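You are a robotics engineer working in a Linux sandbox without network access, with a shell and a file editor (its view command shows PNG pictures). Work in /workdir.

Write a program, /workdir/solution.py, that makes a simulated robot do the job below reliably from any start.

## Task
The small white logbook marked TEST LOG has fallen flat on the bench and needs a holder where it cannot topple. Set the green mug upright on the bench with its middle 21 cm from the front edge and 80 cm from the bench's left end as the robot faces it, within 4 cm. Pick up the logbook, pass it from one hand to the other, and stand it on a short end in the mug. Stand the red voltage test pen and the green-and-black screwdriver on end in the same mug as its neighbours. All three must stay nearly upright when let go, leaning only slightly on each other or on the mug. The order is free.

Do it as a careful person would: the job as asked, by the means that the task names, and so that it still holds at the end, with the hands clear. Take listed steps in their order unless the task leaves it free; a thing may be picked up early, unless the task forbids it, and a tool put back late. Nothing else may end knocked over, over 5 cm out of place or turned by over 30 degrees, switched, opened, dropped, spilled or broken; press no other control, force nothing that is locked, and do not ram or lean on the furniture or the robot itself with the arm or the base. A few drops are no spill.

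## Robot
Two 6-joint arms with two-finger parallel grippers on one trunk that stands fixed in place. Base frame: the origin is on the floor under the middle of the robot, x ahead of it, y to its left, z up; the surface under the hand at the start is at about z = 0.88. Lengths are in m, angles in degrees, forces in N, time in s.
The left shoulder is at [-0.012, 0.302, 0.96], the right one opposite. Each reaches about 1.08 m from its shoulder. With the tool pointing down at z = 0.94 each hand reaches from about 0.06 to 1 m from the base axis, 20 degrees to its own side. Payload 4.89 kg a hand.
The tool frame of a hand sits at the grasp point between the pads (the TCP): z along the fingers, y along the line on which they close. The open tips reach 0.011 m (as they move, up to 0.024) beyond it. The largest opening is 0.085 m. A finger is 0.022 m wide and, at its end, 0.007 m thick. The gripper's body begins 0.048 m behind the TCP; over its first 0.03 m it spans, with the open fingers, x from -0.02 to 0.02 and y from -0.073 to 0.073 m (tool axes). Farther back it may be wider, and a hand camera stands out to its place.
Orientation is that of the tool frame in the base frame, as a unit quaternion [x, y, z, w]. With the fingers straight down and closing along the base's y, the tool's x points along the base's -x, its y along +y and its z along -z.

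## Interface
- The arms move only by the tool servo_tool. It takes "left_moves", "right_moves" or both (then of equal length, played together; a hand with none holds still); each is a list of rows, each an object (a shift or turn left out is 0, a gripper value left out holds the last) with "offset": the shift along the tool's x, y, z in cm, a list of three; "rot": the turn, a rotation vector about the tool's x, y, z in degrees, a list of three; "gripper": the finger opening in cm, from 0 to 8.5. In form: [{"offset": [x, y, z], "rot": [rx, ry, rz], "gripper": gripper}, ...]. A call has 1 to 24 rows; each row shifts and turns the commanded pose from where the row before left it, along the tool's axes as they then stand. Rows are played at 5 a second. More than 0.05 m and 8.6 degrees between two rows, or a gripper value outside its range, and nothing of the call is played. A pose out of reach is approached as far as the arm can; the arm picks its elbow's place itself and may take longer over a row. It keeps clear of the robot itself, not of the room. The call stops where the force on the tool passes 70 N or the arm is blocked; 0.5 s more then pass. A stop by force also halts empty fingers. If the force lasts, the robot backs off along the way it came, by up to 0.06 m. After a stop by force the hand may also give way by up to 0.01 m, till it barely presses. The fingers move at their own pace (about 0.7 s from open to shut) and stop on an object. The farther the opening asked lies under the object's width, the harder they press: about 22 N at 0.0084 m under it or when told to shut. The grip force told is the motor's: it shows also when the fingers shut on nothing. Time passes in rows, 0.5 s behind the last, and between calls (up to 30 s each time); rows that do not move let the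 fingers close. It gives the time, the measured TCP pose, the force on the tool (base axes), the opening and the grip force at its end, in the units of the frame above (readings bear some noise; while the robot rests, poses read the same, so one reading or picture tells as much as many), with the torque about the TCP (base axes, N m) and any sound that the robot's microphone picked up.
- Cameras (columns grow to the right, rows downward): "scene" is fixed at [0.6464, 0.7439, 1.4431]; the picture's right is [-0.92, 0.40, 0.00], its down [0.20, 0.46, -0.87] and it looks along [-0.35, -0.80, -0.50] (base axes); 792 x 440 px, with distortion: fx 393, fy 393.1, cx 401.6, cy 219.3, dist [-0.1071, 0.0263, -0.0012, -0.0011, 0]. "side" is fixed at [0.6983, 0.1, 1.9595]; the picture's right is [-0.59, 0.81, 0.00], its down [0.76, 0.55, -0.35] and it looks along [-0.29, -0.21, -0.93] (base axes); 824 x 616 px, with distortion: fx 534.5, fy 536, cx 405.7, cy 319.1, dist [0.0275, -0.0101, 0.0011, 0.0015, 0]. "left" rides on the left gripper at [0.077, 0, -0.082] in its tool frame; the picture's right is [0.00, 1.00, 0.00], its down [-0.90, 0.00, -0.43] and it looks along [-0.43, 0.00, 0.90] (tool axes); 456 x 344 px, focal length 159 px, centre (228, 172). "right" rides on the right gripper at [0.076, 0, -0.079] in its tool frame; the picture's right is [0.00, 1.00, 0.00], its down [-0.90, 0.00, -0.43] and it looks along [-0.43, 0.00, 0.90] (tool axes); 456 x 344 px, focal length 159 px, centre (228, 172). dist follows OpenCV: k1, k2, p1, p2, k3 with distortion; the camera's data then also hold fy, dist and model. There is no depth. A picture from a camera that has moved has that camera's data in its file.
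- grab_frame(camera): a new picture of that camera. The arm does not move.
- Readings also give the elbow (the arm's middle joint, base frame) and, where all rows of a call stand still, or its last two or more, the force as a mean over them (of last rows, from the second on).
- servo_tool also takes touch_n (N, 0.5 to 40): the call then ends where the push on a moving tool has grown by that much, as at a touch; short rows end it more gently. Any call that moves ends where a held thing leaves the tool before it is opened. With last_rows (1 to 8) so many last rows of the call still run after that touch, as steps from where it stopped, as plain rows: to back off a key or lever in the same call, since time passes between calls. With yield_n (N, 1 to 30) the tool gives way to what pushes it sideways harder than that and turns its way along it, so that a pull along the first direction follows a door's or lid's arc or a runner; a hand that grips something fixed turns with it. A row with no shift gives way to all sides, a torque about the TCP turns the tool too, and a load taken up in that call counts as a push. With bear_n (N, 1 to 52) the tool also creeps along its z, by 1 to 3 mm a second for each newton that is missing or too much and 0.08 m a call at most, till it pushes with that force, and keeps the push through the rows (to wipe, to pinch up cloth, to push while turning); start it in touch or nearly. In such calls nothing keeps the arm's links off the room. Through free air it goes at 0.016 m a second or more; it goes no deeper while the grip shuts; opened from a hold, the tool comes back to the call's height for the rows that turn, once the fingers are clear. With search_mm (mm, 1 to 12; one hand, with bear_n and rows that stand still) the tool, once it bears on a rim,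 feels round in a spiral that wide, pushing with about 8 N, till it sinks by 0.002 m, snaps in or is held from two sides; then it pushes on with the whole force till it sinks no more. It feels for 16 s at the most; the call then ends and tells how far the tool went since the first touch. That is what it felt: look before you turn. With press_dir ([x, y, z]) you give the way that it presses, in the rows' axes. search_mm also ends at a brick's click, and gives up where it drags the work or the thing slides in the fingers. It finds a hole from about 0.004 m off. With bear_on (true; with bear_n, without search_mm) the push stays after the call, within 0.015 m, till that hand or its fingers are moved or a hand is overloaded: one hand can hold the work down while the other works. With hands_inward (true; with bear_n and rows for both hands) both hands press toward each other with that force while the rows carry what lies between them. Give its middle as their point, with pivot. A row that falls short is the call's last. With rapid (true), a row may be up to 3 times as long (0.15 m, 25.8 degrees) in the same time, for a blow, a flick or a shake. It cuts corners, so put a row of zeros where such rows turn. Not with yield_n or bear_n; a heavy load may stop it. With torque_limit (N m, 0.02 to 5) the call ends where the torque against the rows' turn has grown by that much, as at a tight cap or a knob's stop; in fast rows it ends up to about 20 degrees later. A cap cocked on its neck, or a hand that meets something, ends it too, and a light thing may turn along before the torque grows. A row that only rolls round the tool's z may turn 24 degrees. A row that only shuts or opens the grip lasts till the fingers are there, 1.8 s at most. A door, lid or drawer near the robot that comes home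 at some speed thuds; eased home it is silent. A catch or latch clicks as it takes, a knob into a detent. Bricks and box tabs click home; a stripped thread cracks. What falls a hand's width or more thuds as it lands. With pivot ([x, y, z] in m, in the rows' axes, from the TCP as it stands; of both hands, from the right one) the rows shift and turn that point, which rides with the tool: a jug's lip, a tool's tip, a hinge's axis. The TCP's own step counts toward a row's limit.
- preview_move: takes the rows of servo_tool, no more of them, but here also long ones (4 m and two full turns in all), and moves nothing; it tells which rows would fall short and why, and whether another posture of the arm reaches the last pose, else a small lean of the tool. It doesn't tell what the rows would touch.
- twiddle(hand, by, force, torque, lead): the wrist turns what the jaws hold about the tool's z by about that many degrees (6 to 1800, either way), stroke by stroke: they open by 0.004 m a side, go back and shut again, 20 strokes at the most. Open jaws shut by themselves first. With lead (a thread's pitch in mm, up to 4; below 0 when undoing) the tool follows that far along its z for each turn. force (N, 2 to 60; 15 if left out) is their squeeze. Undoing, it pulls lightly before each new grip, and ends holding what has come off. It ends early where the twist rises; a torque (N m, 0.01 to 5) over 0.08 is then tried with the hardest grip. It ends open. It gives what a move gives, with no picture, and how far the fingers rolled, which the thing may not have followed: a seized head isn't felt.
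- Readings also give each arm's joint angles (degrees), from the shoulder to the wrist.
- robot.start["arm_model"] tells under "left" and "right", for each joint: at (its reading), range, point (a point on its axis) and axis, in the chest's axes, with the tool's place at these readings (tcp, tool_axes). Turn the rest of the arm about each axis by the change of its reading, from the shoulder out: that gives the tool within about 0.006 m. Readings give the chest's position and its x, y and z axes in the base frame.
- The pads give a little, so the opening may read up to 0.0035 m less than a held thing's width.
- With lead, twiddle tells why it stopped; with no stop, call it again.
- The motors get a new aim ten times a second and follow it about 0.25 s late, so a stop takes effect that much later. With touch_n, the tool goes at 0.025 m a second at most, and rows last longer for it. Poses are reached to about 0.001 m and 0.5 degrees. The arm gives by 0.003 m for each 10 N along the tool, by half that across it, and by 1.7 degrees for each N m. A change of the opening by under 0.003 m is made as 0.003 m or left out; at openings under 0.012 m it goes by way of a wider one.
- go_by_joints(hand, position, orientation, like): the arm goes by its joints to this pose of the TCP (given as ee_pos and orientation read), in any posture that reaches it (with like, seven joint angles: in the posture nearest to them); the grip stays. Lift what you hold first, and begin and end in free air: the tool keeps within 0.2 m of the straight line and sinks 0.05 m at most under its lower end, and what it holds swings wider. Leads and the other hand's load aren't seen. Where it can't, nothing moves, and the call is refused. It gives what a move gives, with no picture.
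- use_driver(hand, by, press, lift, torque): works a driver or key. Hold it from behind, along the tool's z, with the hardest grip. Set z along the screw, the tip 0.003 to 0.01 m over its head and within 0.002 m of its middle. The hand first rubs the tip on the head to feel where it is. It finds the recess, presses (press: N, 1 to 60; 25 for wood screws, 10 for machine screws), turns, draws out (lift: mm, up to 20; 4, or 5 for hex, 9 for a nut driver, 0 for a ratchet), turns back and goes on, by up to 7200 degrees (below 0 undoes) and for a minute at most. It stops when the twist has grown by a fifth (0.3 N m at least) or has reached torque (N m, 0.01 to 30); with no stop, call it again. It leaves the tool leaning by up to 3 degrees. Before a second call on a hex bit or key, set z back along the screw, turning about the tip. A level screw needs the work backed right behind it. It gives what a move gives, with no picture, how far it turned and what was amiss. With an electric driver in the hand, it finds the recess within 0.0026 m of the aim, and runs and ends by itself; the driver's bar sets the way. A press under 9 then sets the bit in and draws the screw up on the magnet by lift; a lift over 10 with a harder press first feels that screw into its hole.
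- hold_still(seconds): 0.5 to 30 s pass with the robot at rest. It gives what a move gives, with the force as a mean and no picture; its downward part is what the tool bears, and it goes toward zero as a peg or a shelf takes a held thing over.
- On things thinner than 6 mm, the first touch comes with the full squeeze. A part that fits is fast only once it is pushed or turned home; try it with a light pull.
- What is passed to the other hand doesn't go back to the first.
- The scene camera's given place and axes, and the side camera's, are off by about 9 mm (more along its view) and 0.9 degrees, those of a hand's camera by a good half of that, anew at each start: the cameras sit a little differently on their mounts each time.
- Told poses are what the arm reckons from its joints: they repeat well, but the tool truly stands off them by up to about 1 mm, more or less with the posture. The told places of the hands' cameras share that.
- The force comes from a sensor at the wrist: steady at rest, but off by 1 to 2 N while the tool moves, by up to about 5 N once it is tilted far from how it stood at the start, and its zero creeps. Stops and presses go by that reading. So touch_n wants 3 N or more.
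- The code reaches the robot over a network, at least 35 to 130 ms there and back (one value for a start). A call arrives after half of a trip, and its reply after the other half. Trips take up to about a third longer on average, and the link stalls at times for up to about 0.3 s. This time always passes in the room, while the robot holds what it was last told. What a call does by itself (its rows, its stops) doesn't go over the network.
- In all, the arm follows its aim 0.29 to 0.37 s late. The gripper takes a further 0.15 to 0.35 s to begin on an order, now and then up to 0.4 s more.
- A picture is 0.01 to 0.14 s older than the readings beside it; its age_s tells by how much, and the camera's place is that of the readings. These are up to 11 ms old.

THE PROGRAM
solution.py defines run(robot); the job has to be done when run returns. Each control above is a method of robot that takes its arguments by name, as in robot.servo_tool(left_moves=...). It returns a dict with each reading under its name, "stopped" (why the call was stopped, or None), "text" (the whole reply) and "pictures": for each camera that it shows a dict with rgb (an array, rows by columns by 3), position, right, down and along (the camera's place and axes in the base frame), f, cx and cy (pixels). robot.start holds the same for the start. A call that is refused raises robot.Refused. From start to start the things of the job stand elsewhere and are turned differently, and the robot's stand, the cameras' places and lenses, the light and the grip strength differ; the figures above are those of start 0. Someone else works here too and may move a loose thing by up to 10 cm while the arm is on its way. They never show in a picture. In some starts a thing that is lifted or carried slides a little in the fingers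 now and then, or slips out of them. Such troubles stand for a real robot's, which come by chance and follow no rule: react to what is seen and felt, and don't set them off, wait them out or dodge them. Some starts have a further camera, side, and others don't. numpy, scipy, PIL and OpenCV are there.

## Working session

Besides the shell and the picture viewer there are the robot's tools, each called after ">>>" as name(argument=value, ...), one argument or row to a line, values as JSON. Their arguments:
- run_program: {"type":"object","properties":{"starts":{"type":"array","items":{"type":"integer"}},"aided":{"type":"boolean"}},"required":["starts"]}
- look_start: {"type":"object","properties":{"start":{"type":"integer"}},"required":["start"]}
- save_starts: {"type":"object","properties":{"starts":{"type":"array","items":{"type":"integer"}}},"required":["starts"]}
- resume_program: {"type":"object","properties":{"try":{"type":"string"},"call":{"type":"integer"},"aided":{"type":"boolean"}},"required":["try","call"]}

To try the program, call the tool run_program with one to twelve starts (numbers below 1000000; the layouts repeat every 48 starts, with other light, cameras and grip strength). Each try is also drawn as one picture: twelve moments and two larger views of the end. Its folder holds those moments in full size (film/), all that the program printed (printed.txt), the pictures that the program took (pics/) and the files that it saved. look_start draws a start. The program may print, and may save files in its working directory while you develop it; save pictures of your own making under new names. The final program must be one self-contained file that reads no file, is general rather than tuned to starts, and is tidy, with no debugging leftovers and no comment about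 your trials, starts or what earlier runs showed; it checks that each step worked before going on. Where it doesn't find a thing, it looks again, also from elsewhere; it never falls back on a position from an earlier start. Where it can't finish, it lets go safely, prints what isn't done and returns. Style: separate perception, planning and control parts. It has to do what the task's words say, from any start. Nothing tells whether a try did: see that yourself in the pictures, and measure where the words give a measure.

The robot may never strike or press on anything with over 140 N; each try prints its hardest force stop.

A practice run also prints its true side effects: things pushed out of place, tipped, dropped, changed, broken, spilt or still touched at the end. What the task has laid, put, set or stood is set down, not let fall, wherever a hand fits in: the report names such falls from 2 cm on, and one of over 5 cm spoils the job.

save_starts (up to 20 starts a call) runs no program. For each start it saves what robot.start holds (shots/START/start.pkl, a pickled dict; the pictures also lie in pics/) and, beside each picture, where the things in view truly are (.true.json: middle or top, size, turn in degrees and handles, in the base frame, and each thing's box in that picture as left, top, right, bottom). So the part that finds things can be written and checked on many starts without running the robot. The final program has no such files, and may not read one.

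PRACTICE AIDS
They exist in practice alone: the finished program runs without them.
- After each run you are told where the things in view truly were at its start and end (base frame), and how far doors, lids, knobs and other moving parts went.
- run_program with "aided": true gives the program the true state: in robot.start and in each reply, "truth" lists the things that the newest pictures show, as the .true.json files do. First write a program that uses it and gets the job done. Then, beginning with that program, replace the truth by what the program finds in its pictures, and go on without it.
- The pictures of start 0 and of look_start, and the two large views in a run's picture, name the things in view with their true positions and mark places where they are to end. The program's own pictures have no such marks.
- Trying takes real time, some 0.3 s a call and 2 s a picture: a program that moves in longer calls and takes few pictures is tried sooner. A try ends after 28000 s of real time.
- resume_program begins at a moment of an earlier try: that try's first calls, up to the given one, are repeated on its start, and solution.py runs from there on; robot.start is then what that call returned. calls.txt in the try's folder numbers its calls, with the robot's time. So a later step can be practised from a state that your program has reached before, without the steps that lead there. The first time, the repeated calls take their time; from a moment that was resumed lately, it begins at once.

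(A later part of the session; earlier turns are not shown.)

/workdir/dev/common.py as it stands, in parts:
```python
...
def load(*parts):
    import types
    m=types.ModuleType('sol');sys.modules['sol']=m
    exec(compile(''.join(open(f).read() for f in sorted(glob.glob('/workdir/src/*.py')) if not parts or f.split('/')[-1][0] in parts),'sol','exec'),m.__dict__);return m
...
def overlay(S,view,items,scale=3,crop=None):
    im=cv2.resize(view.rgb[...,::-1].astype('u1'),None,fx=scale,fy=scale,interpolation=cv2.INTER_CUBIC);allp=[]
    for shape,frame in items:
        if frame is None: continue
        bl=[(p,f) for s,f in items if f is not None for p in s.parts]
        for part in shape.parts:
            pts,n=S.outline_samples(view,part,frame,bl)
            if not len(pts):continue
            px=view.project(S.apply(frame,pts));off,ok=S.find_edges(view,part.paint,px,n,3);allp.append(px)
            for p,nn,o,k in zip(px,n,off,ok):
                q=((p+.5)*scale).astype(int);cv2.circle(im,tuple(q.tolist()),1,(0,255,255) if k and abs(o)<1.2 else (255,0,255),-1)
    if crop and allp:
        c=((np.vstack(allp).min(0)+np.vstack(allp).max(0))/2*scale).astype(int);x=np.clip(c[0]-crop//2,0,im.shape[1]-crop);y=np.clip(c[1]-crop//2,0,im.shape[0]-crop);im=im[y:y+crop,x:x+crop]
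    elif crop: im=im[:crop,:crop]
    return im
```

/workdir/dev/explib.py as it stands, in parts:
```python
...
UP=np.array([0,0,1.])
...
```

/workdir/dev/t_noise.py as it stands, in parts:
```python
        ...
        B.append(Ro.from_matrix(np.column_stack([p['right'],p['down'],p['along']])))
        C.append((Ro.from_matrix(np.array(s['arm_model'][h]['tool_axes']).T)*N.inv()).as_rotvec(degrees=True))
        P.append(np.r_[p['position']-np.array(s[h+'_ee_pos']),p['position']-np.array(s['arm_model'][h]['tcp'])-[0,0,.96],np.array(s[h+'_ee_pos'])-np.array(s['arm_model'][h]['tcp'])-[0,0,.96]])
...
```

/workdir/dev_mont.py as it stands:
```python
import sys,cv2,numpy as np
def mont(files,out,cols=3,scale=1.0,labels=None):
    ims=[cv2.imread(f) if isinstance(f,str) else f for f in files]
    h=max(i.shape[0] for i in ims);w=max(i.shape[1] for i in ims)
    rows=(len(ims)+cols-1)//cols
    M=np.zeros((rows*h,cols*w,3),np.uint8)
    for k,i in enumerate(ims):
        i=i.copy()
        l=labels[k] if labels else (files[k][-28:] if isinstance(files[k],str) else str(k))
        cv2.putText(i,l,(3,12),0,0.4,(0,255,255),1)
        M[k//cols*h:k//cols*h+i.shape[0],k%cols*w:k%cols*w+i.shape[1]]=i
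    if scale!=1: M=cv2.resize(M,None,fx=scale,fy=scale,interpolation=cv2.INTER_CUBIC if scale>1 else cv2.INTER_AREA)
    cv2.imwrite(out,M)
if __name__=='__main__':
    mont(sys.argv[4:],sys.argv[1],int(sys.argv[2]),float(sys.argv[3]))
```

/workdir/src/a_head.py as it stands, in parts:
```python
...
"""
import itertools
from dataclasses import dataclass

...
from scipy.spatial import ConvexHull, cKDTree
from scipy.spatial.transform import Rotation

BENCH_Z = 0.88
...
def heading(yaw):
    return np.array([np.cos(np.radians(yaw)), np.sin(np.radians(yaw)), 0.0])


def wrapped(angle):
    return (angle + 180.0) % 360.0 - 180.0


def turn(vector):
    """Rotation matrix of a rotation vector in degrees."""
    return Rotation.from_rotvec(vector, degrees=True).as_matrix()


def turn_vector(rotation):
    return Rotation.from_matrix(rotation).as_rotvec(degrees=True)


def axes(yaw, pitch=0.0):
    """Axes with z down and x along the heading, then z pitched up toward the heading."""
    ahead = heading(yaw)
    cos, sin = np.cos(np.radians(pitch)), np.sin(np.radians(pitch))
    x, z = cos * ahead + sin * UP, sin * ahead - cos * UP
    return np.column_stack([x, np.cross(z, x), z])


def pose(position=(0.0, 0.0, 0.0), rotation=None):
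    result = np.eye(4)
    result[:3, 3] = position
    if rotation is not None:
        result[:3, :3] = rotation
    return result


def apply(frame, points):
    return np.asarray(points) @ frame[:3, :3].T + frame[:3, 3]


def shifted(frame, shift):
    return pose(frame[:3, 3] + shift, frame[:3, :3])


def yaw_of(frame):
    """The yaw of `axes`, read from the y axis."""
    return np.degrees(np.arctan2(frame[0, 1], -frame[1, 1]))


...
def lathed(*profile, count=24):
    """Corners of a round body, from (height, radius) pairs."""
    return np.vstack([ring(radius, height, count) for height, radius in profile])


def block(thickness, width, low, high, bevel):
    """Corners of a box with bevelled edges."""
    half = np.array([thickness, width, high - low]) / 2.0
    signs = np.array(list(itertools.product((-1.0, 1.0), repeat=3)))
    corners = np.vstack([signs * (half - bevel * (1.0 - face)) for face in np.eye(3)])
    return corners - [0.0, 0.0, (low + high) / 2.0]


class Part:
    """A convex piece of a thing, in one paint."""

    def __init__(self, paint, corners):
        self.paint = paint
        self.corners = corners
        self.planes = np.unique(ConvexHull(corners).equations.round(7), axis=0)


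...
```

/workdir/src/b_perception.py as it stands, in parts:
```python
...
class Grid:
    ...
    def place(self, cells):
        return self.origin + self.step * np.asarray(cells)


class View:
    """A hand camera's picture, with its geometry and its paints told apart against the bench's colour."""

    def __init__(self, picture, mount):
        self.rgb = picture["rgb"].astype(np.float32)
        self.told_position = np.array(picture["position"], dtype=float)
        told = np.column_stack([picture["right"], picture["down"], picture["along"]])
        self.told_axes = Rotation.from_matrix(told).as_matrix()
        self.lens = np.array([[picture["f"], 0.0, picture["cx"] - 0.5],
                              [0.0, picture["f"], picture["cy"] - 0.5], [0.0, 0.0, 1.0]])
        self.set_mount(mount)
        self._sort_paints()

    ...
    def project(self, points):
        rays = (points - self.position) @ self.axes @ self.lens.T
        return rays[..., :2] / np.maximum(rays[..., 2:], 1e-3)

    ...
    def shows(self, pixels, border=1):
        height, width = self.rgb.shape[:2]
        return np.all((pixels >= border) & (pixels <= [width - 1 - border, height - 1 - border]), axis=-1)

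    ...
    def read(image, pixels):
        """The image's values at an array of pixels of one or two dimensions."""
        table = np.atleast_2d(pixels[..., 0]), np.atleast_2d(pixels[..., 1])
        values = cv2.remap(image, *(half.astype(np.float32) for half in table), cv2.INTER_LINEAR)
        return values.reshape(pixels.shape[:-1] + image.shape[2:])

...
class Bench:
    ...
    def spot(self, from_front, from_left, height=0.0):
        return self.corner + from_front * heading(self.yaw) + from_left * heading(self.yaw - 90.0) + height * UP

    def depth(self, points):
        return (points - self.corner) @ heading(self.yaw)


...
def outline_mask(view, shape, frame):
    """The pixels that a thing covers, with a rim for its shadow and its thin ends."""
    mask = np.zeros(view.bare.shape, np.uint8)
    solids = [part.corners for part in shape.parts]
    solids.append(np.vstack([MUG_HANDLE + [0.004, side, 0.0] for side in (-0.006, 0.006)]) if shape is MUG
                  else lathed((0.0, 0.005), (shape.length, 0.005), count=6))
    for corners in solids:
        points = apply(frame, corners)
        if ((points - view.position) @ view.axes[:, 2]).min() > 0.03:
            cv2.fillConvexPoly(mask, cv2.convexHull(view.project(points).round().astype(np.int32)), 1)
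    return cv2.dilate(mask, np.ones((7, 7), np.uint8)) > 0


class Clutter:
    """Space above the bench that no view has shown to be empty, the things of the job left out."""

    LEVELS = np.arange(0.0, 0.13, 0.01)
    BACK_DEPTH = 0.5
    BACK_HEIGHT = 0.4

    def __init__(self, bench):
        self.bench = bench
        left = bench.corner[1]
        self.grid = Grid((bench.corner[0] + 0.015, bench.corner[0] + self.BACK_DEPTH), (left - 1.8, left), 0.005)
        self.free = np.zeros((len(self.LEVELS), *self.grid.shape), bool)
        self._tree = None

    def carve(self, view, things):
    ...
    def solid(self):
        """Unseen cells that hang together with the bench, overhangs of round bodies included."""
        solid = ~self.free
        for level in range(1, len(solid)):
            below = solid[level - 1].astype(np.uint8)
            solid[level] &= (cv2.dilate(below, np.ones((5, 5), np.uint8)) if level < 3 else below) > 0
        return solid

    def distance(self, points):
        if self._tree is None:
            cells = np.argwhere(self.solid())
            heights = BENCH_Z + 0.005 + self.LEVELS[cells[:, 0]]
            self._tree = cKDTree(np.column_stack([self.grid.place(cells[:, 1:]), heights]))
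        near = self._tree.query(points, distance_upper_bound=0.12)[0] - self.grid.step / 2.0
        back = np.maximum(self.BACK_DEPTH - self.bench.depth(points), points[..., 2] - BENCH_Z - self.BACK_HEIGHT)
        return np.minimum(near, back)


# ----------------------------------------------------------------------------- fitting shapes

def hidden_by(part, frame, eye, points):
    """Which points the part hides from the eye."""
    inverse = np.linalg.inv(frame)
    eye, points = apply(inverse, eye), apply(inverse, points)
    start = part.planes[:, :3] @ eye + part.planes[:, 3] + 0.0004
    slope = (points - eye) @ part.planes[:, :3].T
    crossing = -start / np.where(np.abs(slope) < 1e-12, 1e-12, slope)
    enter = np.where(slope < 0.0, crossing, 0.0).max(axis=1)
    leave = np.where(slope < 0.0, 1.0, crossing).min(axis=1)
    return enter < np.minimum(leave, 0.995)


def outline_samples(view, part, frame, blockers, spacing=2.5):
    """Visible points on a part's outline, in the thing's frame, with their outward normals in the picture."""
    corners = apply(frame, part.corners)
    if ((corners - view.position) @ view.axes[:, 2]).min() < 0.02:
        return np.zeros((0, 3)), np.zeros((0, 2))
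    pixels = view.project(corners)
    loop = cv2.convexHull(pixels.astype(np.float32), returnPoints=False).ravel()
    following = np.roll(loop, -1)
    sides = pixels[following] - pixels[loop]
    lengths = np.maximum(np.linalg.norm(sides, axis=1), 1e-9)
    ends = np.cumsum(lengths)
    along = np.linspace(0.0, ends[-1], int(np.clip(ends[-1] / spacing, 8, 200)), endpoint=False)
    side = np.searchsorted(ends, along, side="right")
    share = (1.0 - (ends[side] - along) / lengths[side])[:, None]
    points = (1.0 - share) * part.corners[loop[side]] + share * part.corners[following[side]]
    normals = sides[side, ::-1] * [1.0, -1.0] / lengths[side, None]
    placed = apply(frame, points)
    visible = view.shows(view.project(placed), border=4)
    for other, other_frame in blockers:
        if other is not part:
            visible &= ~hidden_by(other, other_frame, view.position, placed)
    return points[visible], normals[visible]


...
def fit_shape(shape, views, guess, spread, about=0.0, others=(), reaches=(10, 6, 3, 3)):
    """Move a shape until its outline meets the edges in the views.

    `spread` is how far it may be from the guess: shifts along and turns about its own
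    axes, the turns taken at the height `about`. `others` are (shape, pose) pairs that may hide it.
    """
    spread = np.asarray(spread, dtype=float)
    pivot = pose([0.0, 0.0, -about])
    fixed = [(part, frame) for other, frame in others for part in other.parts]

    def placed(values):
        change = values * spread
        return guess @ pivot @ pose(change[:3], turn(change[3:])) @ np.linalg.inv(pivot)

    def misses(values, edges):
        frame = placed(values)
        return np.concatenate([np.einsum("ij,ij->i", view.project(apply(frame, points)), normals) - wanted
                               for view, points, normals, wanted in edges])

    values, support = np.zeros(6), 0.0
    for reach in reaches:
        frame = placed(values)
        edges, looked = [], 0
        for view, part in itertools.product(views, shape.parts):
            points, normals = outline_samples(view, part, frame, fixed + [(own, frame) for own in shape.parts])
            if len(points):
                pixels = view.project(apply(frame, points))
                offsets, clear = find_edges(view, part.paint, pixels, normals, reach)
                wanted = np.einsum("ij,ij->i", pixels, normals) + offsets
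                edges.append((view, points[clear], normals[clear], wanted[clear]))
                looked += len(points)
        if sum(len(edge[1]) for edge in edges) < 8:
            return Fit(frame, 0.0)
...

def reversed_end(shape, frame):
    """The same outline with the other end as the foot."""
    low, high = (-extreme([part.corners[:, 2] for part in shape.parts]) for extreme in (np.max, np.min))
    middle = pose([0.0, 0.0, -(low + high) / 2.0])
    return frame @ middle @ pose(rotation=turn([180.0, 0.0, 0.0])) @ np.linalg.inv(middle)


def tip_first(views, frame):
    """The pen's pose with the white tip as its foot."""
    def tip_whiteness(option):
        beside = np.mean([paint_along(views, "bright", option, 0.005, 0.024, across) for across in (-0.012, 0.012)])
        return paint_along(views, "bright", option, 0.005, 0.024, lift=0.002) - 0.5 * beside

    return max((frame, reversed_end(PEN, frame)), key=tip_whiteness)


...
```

```bash
cd /workdir; python3 - <<'E'
p='src/a_head.py';s=open(p).read()
i=s.index('class Part:')
s=s[:i]+'''def box(x_span, y_span, z_span):
    return np.array(list(itertools.product(x_span, y_span, z_span)))


class Part:
    """A convex piece of a thing. One without a paint is not looked for in pictures."""

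    def __init__(self, paint, corners):
        self.paint = paint
        self.corners = corners
        self.planes = np.unique(ConvexHull(corners).equations.round(7), axis=0)

    def filling(self, step):
        """Points spread through the piece."""
        spans = zip(self.corners.min(axis=0), self.corners.max(axis=0))
        points = box(*(np.linspace(low, high, int((high - low) / step) + 2) for low, high in spans))
        return points[(points @ self.planes[:, :3].T + self.planes[:, 3]).max(axis=1) < step / 4.0]


@dataclass(frozen=True, eq=False)
class Shape:
    """A thing's own frame sits in its foot, with z pointing out of the foot.

    Standing, its axes are axes(yaw); lying, they are axes(yaw, 90). Heights count from the foot.
    """
    name: str
    parts: tuple
    length: float = 0.0
    width: float = 0.0
    thickness: float = 0.0
    balance: float = 0.0       # height at which it is carried level
    hold: float = 0.0          # height at which it is held to be stood up
    hold_width: float = 0.0
    marks: tuple = ()          # (paint, from, to, width) of the patches seen on it as it lies

    @functools.cached_property
    def points(self):
        return np.vstack([part.filling(0.011) for part in self.parts])

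    def point(self, frame, height):
        return apply(frame, [0.0, 0.0, -height])

    def middle(self, frame):
        return self.point(frame, self.length / 2.0)

    def lying(self, middle, yaw, lift=0.0):
        level = np.array([middle[0], middle[1], BENCH_Z + self.thickness / 2.0 + lift])
        return pose(level + self.length / 2.0 * heading(yaw), axes(yaw, 90.0))


MUG_RADIUS = 0.039
MUG_WALL = 0.0045
MUG_HEIGHT = 0.095
MUG_FLOOR = 0.007
MUG_HANDLE = np.array([[0.046, 0.0, -0.081], [0.057, 0.0, -0.079], [0.067, 0.0, -0.070], [0.072, 0.0, -0.056],
                       [0.068, 0.0, -0.041], [0.058, 0.0, -0.031], [0.046, 0.0, -0.026]])

MUG = Shape("mug", (
    Part("green", lathed((0.0, 0.034), (0.002, 0.037), (0.007, MUG_RADIUS), (0.093, MUG_RADIUS), count=40)),
    Part("lining", lathed((0.0935, 0.038), (MUG_HEIGHT, 0.038), count=40)),
    Part(None, np.vstack([MUG_HANDLE + [0.004, side, 0.0] for side in (-0.006, 0.006)])),
), length=MUG_HEIGHT, width=2.0 * MUG_RADIUS, thickness=2.0 * MUG_RADIUS, hold_width=0.006)

LOGBOOK = Shape("logbook", (
    Part("pale", block(0.012, 0.060, 0.0, 0.140, 0.0005)),
), length=0.140, width=0.060, thickness=0.012, balance=0.070, hold=0.117, hold_width=0.060,
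    marks=(("pale", 0.003, 0.137, 0.054),))

PEN = Shape("test pen", (
    Part("red", block(0.016, 0.020, 0.030, 0.135, 0.002)),
    Part(None, lathed((0.0, 0.0045), (0.030, 0.0045), count=8)),
), length=0.135, width=0.020, thickness=0.016, balance=0.078, hold=0.117, hold_width=0.020,
    marks=(("red", 0.032, 0.133, 0.016),))

SCREWDRIVER = Shape("screwdriver", (
    Part("green", lathed((0.0, 0.005), (0.002, 0.0095), (0.006, 0.013), (0.012, 0.015), (0.017, 0.0153))),
    Part("dark", lathed((0.017, 0.0153), (0.052, 0.0155), (0.066, 0.0143), (0.079, 0.0118))),
    Part("green", lathed((0.079, 0.0115), (0.096, 0.012), (0.101, 0.010), (0.104, 0.006))),
    Part(None, lathed((0.104, 0.003), (0.204, 0.003), count=8)),
), length=0.204, width=0.031, thickness=0.031, balance=0.058, hold=0.126, hold_width=0.006,
    marks=(("green", 0.002, 0.016, 0.020), ("dark", 0.020, 0.076, 0.022), ("green", 0.082, 0.102, 0.018)))

LONG_THINGS = (LOGBOOK, PEN, SCREWDRIVER)

FULL_OPENING = 0.085
FINGER_HALF_WIDTH = 0.011
CAMERA_PLACE = np.array([0.077, 0.0, -0.081])


def mug_pose(place, handle_yaw):
    return pose([place[0], place[1], BENCH_Z], axes(handle_yaw))


def reversed_end(shape, frame):
    """The pose with the same painted outline and the other end as the foot."""
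    ends = np.concatenate([part.corners[:, 2] for part in shape.parts if part.paint])
    middle = pose([0.0, 0.0, (ends.min() + ends.max()) / 2.0])
    return frame @ middle @ pose(rotation=turn([180.0, 0.0, 0.0])) @ np.linalg.inv(middle)


def tip_reach(opening):
    """How far the fingertips stand beyond the TCP; they swing on links as they open."""
    return np.sqrt(0.0575 ** 2 - (opening / 2.0 - 0.0055) ** 2) - 0.0326


@functools.cache
def gripper(millimetres):
    """The hand's shape in its tool frame at an opening."""
    inner, tip = millimetres / 2000.0, tip_reach(millimetres / 1000.0)
    pad, link = (-FINGER_HALF_WIDTH, FINGER_HALF_WIDTH), (-0.0195, 0.0195)
    finger = np.vstack([box(pad, (inner, inner + 0.007), [tip]), box(pad, (inner, inner + 0.019), [tip - 0.038])])
    knuckle = np.vstack([box(link, (inner + 0.004, inner + 0.028), [tip - 0.040]),
                         box(link, (0.008, max(0.064, inner + 0.03)), [-0.085])])
    palm = np.vstack([box((-0.02, 0.02), (-0.03, 0.03), [-0.050]), lathed((0.075, 0.039), (0.142, 0.040), count=12)])
    camera = np.vstack([CAMERA_PLACE + box((-0.018, 0.022), (-0.025, 0.025), (-0.035, 0.004)),
                        box([0.03], (-0.02, 0.02), [-0.14])])
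    pieces = [corners * [1.0, side, 1.0] for corners in (finger, knuckle) for side in (-1.0, 1.0)] + [palm, camera]
    return Shape("gripper", tuple(Part(None, corners) for corners in pieces))


'''
s=s.replace('import itertools\n','import functools\nimport itertools\n').replace('from scipy.spatial.transform','from scipy.spatial.distance import cdist\nfrom scipy.spatial.transform')
open(p,'w').write(s)
p='src/b_perception.py';s=open(p).read()
i=s.index('def reversed_end');j=s.index('def tip_first');s=s[:i]+s[j:]
s=s.replace('''    solids = [part.corners for part in shape.parts]
    solids.append(np.vstack([MUG_HANDLE + [0.004, side, 0.0] for side in (-0.006, 0.006)]) if shape is MUG
                  else lathed((0.0, 0.005), (shape.length, 0.005), count=6))
    for corners in solids:
        points = apply(frame, corners)
''','''    for part in shape.parts:
        points = apply(frame, part.corners)
''')
s=s.replace("itertools.product(views, shape.parts):","itertools.product(views, [part for part in shape.parts if part.paint]):")
open(p,'w').write(s)
E
sed -i 's/        for part in shape.parts:\n            pts/X/' dev/common.py
python3 - <<'E'
p='/workdir/dev/common.py';s=open(p).read()
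s=s.replace("            pts,n=S.outline","            if not part.paint:continue\n            pts,n=S.outline")
open(p,'w').write(s)
E
cat > dev/t1.py <<'E'
from common import *
from scipy.spatial.transform import Rotation as R
S=load('a','b');ims=[]
log=pickle.load(open(f'runs/004_start0/log.pkl','rb'))
for i in (0,2,6,9,10,13,17,18,28,29,31,34):
    c,r,l=log[i];v=S.View(r['pictures'][c],np.zeros(6));im=cv2.resize(np.clip(v.rgb[...,::-1]*1.3+20,0,255).astype('u1'),None,fx=1,fy=1)
    for h in('left','right'):
        T=S.pose(l[h+'_ee_pos'],R.from_quat(l[h+'_orientation']).as_matrix())
        for p in S.gripper(round(l[h+'_gripper_width']*1000)).parts[:5 if h==c else 6]:
            P=S.apply(T,p.corners)
            if ((P-v.position)@v.axes[:,2]).min()>0.003: cv2.polylines(im,[cv2.convexHull(v.project(P).round().astype('i4'))],True,(0,255,255) if h==c else (255,0,255))
    ims.append(im)
mont(ims,'v/a.png',4)
print([len(s.points) for s in(S.MUG,S.PEN,S.LOGBOOK,S.SCREWDRIVER,S.gripper(85))])
E
python3 dev/t1.py
```

```text
[742, 115, 294, 188, 1106]
```

View /workdir/v/a.png

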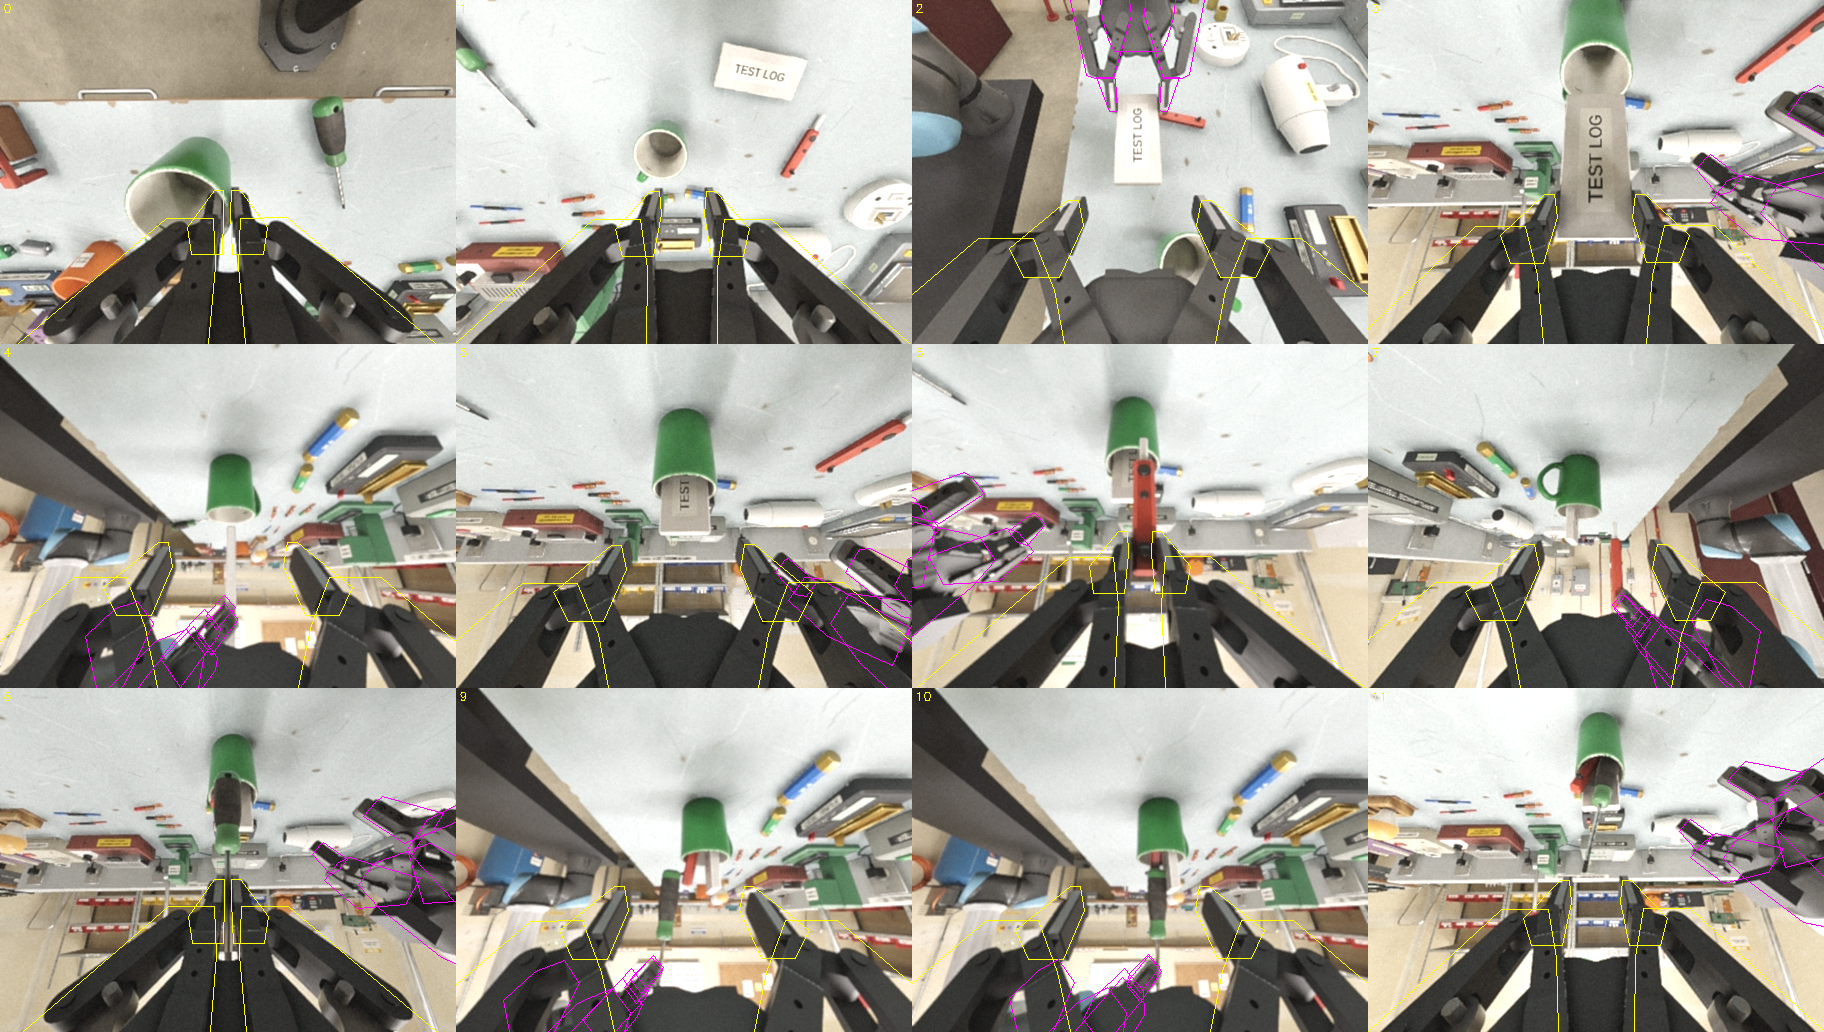

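```bash
cd /workdir; python3 - <<'E'
p='src/b_perception.py';s=open(p).read()
s=s.replace('''    def __init__(self, picture, mount):
        self.rgb''','''    def __init__(self, picture, mount, grippers=()):
        self.grippers = list(grippers)
        self.rgb''')
s=s.replace("    return enter < np.minimum(leave, 0.995)","    return (enter > 0.0) & (enter < np.minimum(leave, 0.995))")
s=s.replace('''def outline_samples(view, part, frame, blockers, spacing=2.5):''','''def in_sight(view, points, things, own_part=None):
    """Which points the view shows, past the grippers and the given (shape, pose) pairs."""
    visible = view.shows(view.project(points), border=4)
    for shape, frame in [*things, *view.grippers]:
        for part in shape.parts:
            if part is not own_part:
                visible &= ~hidden_by(part, frame, view.position, points)
    return visible


def outline_samples(view, part, frame, things, spacing=2.5):''')
s=s.replace('''    placed = apply(frame, points)
    visible = view.shows(view.project(placed), border=4)
    for other, other_frame in blockers:
        if other is not part:
            visible &= ~hidden_by(other, other_frame, view.position, placed)
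''','''    visible = in_sight(view, apply(frame, points), things, part)
''')
s=s.replace('''    fixed = [(part, frame) for other, frame in others for part in other.parts]
''','')
s=s.replace("fixed + [(own, frame) for own in shape.parts])","[*others, (shape, frame)])")
# clutter gives points
i=s.index('    def distance(self, points):');j=s.index('# ----------------------------------------------------------------------------- fitting')
s=s[:i]+'''    def points(self):
        cells = np.argwhere(self.solid())
        return np.column_stack([self.grid.place(cells[:, 1:]), BENCH_Z + 0.005 + self.LEVELS[cells[:, 0]]])


'''+s[j:]
s=s.replace("        self._tree = None\n","")
s=s.replace('''    BACK_DEPTH = 0.5
    BACK_HEIGHT = 0.4
''','''    DEPTH = 0.5
''').replace("self.BACK_DEPTH","self.DEPTH").replace("        self.bench = bench\n        left","        left")
open(p,'w').write(s)
p='dev/common.py';s=open(p).read()
s=s.replace("bl=[(p,f) for s,f in items if f is not None for p in s.parts]","bl=[(s,f) for s,f in items if f is not None]")
open(p,'w').write(s)
E
cat > src/c_planning.py <<'E'


# =============================================================================
# Planning
# =============================================================================

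def unit(vectors):
    return vectors / np.maximum(np.linalg.norm(vectors, axis=-1, keepdims=True), 1e-9)


def angle_about(axis, start, end):
    return np.arctan2(np.sum(np.cross(start, end) * axis, axis=-1), np.sum(start * end, axis=-1))


class Arm:
    """An arm's kinematics in the posture it starts in: elbow up, wrist down."""

    LEAST_REACH = 0.24
    LINK_RADII = (0.075, 0.06, 0.06, 0.05, 0.05, 0.05, 0.045)
    BEADS_PER_LINK = (3, 9, 3, 9, 3, 3, 3)

    def __init__(self, model, chest):
        moving = np.any(model["axis"], axis=1)
        points = apply(chest, np.array(model["point"])[moving])
        joint_axes = np.array(model["axis"])[moving] @ chest[:3, :3].T
        tool = chest @ pose(model["tcp"], np.transpose(model["tool_axes"]))
        self.limits = np.array(model["range"])[moving] + [3.0, -3.0]
        self.base = points[0]
        normal = unit(np.cross(UP, tool[:3, 3] - self.base))
        normal = joint_axes[1] * np.sign(joint_axes[1] @ normal)
        self.offsets = (points[[1, 2, 4]] - self.base) @ normal
        self.upper, self.fore = np.linalg.norm(np.cross(points[2:4] - points[1:3], normal), axis=1)
        self.wrist_length = abs((points[5] - points[4]) @ joint_axes[4])
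        self.hand_length = (tool[:3, 3] - points[4]) @ tool[:3, 2]
        angles, own_axes, _, _ = self._posture(tool[None])
        self.signs = np.sign(np.sum(own_axes[0] * joint_axes, axis=1))
        self.zero = np.array(model["at"])[moving] - self.signs * angles[0]

    def _posture(self, tools):
        """Per tool pose: the turn at each joint, the joints' axes, the arm's corners, and whether it reaches."""
        tool_x, tool_z = tools[:, :3, 0], tools[:, :3, 2]
        wrist = tools[:, :3, 3] - self.hand_length * tool_z
        x, y, _ = (wrist - self.base).T
        swing = np.arctan2(y, x) - np.arcsin(np.clip(self.offsets[2] / np.hypot(x, y), -1.0, 1.0))
        ahead = np.column_stack([np.cos(swing), np.sin(swing), np.zeros(len(tools))])
        up, normal = np.broadcast_to(UP, ahead.shape), np.cross(UP, ahead)
        link = unit(np.cross(tool_z, normal))
        end = wrist - self.wrist_length * link
        out, high = np.sum((end - self.base) * ahead, axis=1), end[:, 2] - self.base[2]
        stretch = (out ** 2 + high ** 2 - self.upper ** 2 - self.fore ** 2) / (2.0 * self.upper * self.fore)
        bend = np.arccos(np.clip(stretch, -1.0, 1.0))
        rise = np.arctan2(high, out) + np.arctan2(self.fore * np.sin(bend), self.upper + self.fore * np.cos(bend))
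        upper, fore = (np.cos(slope)[:, None] * ahead + np.sin(slope)[:, None] * up for slope in (rise, rise - bend))
        angles = np.column_stack([swing, -rise, bend, angle_about(normal, fore, link),
                                  angle_about(link, normal, tool_z), angle_about(tool_z, link, tool_x)])
        shoulder = self.base + self.offsets[0] * normal
        elbow = self.base + self.offsets[1] * normal + self.upper * upper
        corners = [self.base + 0.0 * up, shoulder, shoulder + self.upper * upper, elbow, elbow + self.fore * fore,
                   end, wrist + 0.015 * link, wrist + 0.1 * tool_z]
        reaches = (stretch < 0.94) & (np.hypot(x, y) > self.LEAST_REACH) & (np.abs(np.sum(normal * tool_z, axis=1)) < 0.95)
        return np.degrees(angles), np.stack([up, normal, normal, normal, link, tool_z], axis=1), corners, reaches

    def can_follow(self, tools):
        angles, _, _, reaches = self._posture(np.asarray(tools))
        middle = self.limits.mean(axis=1)
        joints = middle + wrapped(self.zero + self.signs * angles - middle)
        within = (joints >= self.limits[:, 0]) & (joints <= self.limits[:, 1])
        return bool(reaches.all() and within.all() and np.all(np.abs(np.diff(joints, axis=0)) < 25.0))

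    def beads(self, tools):
        """Spheres that cover the links: their middles per tool pose, and their radii."""
        corners = self._posture(np.asarray(tools))[2]
        middles = [np.linspace(start, end, count, axis=1)
                   for start, end, count in zip(corners, corners[1:], self.BEADS_PER_LINK)]
        return np.concatenate(middles, axis=1), np.repeat(self.LINK_RADII, self.BEADS_PER_LINK)


class Space:
    """What an arm has to keep clear of: things and clutter as points, the other arm, and the back of the bench."""

    FAR = 0.04
    BACK_HEIGHT = 0.42

    def __init__(self, bench, points, other_beads):
        self.bench = bench
        self.tree = cKDTree(points)
        self.middles, self.radii = other_beads

    def gaps(self, points, radii=0.0):
        """Per row of spheres, the least distance from anything but the bench top."""
        gaps = self.tree.query(points, distance_upper_bound=self.FAR + np.max(radii))[0]
        centres = points.mean(axis=1)
        extent = np.linalg.norm(points - centres[:, None], axis=2).max()
        near = cdist(centres, self.middles).min(axis=0) < extent + self.radii + self.FAR + np.max(radii)
        if near.any():
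            to_arm = cdist(points.reshape(-1, 3), self.middles[near]) - self.radii[near]
            gaps = np.minimum(gaps, to_arm.min(axis=1).reshape(gaps.shape))
        if self.bench:
            to_back = np.maximum(Clutter.DEPTH + 0.03 - self.bench.depth(points), points[..., 2] - BENCH_Z - self.BACK_HEIGHT)
            gaps = np.minimum(gaps, to_back)
        return np.minimum((gaps - radii).min(axis=1), self.FAR)


def carried(tools, points):
    """Points of the tool frame at each of the tool poses."""
    tools = np.asarray(tools)
    return points @ tools[:, :3, :3].transpose(0, 2, 1) + tools[:, None, :3, 3]


def line(start, goal, long_way=False):
    """Closely spaced poses from start to goal, turning about the vertical the short way or the long way."""
    spin = wrapped(yaw_of(goal) - yaw_of(start))
    if long_way:
        spin -= np.copysign(360.0, spin)
    rest = turn_vector(start[:3, :3].T @ turn(-spin * UP) @ goal[:3, :3])
    shift = goal[:3, 3] - start[:3, 3]
    count = int(max(np.linalg.norm(shift) / 0.02, np.hypot(spin, np.linalg.norm(rest)) / 3.5)) + 1
    shares = np.linspace(0.0, 1.0, count + 1)[:, None]
    path = np.tile(np.eye(4), (count + 1, 1, 1))
    path[:, :3, :3] = turn(shares * spin * UP) @ start[:3, :3] @ turn(shares * rest)
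    path[:, :3, 3] = start[:3, 3] + shares * shift
    return path


def routes(start, goal):
    """Ways from start to goal, the lower and straighter ones first: up, across with a bend, and down."""
    low, high = sorted((start[2, 3], goal[2, 3]))
    levels = [None, high, *(level for level in low + np.array([0.05, 0.1, 0.16, 0.24, 0.32]) if high + 0.02 < level < 1.36)]
    aside = unit(np.cross(UP, goal[:3, 3] - start[:3, 3]))
    for level, bend, long_way in itertools.product(levels, (0.0, 0.06, -0.06, 0.13, -0.13), (False, True)):
        first, last = (end if level is None else shifted(end, (level - end[2, 3]) * UP) for end in (start, goal))
        across = line(first, last, long_way)
        if bend and len(across) < 8:
            continue
        across[:, :3, 3] += bend * np.sin(np.linspace(0.0, np.pi, len(across)))[:, None] * aside
        yield np.concatenate([line(start, first)[:-1], across, line(last, goal)[1:]])


class Planner:
    """Judges poses and ways of one arm whose hand, with its load, fills the given points of the tool frame."""

    MARGIN = 0.02

    def __init__(self, arm, body, space):
        self.arm, self.body, self.space = arm, body, space

    def _link_gaps(self, tools):
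        middles, radii = self.arm.beads(tools)
        over_bench = middles[..., 0] > 0.22 if self.space.bench is None else self.space.bench.depth(middles) > -radii
        above = np.where(over_bench, middles[..., 2] - radii - BENCH_Z, np.inf).min(axis=1)
        return np.minimum(self.space.gaps(middles, radii), above)

    def room(self, tools):
        """The least gap along a short way that may end at the bench top; below zero if the arm cannot go it."""
        if not self.arm.can_follow(tools):
            return -1.0
        return min(self.space.gaps(carried(tools, self.body)).min(), self._link_gaps(tools).min() - 0.01)

    def route(self, start, goal):
        """A way through free air that is nowhere tighter than its ends make necessary, or None."""
        for path in routes(start, goal):
            if not self.arm.can_follow(path[1:]):
                continue
            points = carried(path, self.body)
            above = points[..., 2].min(axis=1) - BENCH_Z
            gone = np.append(0.0, np.cumsum(np.linalg.norm(np.diff(path[:, :3, 3], axis=0), axis=1)))
            gaps = np.minimum(self.space.gaps(points), self._link_gaps(path))
            needed = np.minimum(np.minimum(gaps[0] + 0.2 * gone, gaps[-1] + 0.2 * (gone[-1] - gone)), self.MARGIN)
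            if np.all(gaps > needed - 0.003) and above.min() > min(above[0], above[-1], self.MARGIN) - 0.003:
                return path
        return None


# ----------------------------------------------------------------------------- where a hand goes

def camera_at(position, yaw, pitch):
    """The tool pose that puts the hand's camera at a position."""
    return pose(position - axes(yaw, pitch) @ CAMERA_PLACE, axes(yaw, pitch))


def backed_off(tool, distance):
    return shifted(tool, -distance * tool[:3, 2])


def slanted_hold(shape, slant, sink=0.0):
    """The tool's pose in a thing's frame when it holds it near the top, the fingers slanted toward the foot."""
    rotation = turn([0.0, slant - 90.0, 0.0])
    corner = np.array([0.002 - sink - shape.thickness / 2.0, 0.0, -shape.hold - FINGER_HALF_WIDTH * (1.0 - slant / 45.0)])
    return pose(corner + rotation @ [FINGER_HALF_WIDTH, 0.0, -tip_reach(shape.hold_width)], rotation)


def level_hold(shape, flipped):
    """The tool's pose in a lying thing's frame when it holds it from straight above at its balance."""
    rotation = turn([0.0, -90.0, 0.0]) @ turn([0.0, 0.0, 180.0 * flipped])
    return pose([0.002 - shape.thickness / 2.0 + tip_reach(shape.width), 0.0, -shape.balance], rotation)


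def rim_hold(bearing, flipped):
    """The tool's pose in the mug's frame when it pinches the rim at a bearing from the handle."""
    position = (MUG_RADIUS - MUG_WALL / 2.0) * heading(bearing) - (MUG_HEIGHT - 0.003) * UP
    return pose(position, turn([0.0, 0.0, bearing + 90.0 + 180.0 * flipped]))


@dataclass(frozen=True)
class Seat:
    """A thing's place in the mug. Spots are (toward the bench's back, toward its left) from the mug's axis."""
    entry: tuple
    foot: tuple
    at_rim: tuple


SEATS = {
    LOGBOOK: Seat(entry=(0.0, 0.0), foot=(0.0105, 0.0), at_rim=(0.0105, 0.0)),
    PEN: Seat(entry=(-0.010, 0.010), foot=(-0.0075, 0.0135), at_rim=(-0.004, 0.0215)),
    SCREWDRIVER: Seat(entry=(-0.0135, -0.008), foot=(-0.013, -0.009), at_rim=(-0.011, -0.016)),
}


def standing_pose(bench, mug, foot, height, at_rim=None):
    """A thing upright with its foot at a spot and a height over the mug's floor, or leaning toward a spot."""
    level = np.column_stack([heading(bench.yaw), heading(bench.yaw + 90.0)])
    slope = np.zeros(3) if at_rim is None else level @ np.subtract(at_rim, foot) / (MUG_HEIGHT - MUG_FLOOR)
    rotation = turn(np.degrees(np.cross(UP, slope))) @ axes(bench.yaw + 180.0)
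    return pose(mug[:3, 3] + level @ foot + (MUG_FLOOR + height) * UP, rotation)
E
cat > dev/t1.py <<'E'
from common import *
from scipy.spatial.transform import Rotation as R
S=load('a','b','c')
s=pickle.load(open('shots/0/start.pkl','rb'));log=pickle.load(open(f'runs/004_start0/log.pkl','rb'))
for h in('left','right'):
    A=S.Arm(s['arm_model'][h],S.pose(s['chest position'],np.transpose(s['chest axes'])));print(A.offsets,A.upper,A.fore,A.wrist_length,A.hand_length,A.signs,A.zero,A.limits.T)
    T=np.array([S.pose(l[h+'_ee_pos'],R.from_quat(l[h+'_orientation']).as_matrix()) for c,r,l in log]);Q=np.array([np.delete(l[h+'_joint angles'],2) for c,r,l in log])
    a,_,c,ok=A._posture(T);print(np.abs(S.wrapped(A.zero+A.signs*a-Q)).max(0),ok.all(),np.abs(c[3]-[l[h+'_elbow'] for _,_,l in log]).max())
E
python3 dev/t1.py
```

```text
[-0.14 -0.01 -0.13] 0.42505447308493033 0.3919954280167997 0.10006720603152958 0.2420405400224864 [-1.  1.  1. -1.  1. -1.] [  0.02  90.01  -0.01  89.99 180.   180.01] [[-167.  -92.    5.  -63. -167. -172.]
 [ 167.  109.  161.  270.  167.  172.]]
[0.05 0.15 0.21 0.14 0.12 0.12] True 0.001012247093713864
[0.14 0.01 0.13] 0.4250325841895894 0.39200862318995827 0.10000745598197118 0.24197597998015677 [ 1.  1.  1. -1. -1.  1.] [  -0.02   90.     -0.01   89.99   -0.   -180.  ] [[-167.  -92.    5.  -63. -167. -172.]
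 [ 167.  109.  161.  270.  167.  172.]]
[0.08 0.09 0.12 0.18 0.12 0.13] True 0.0008592769552236423
```

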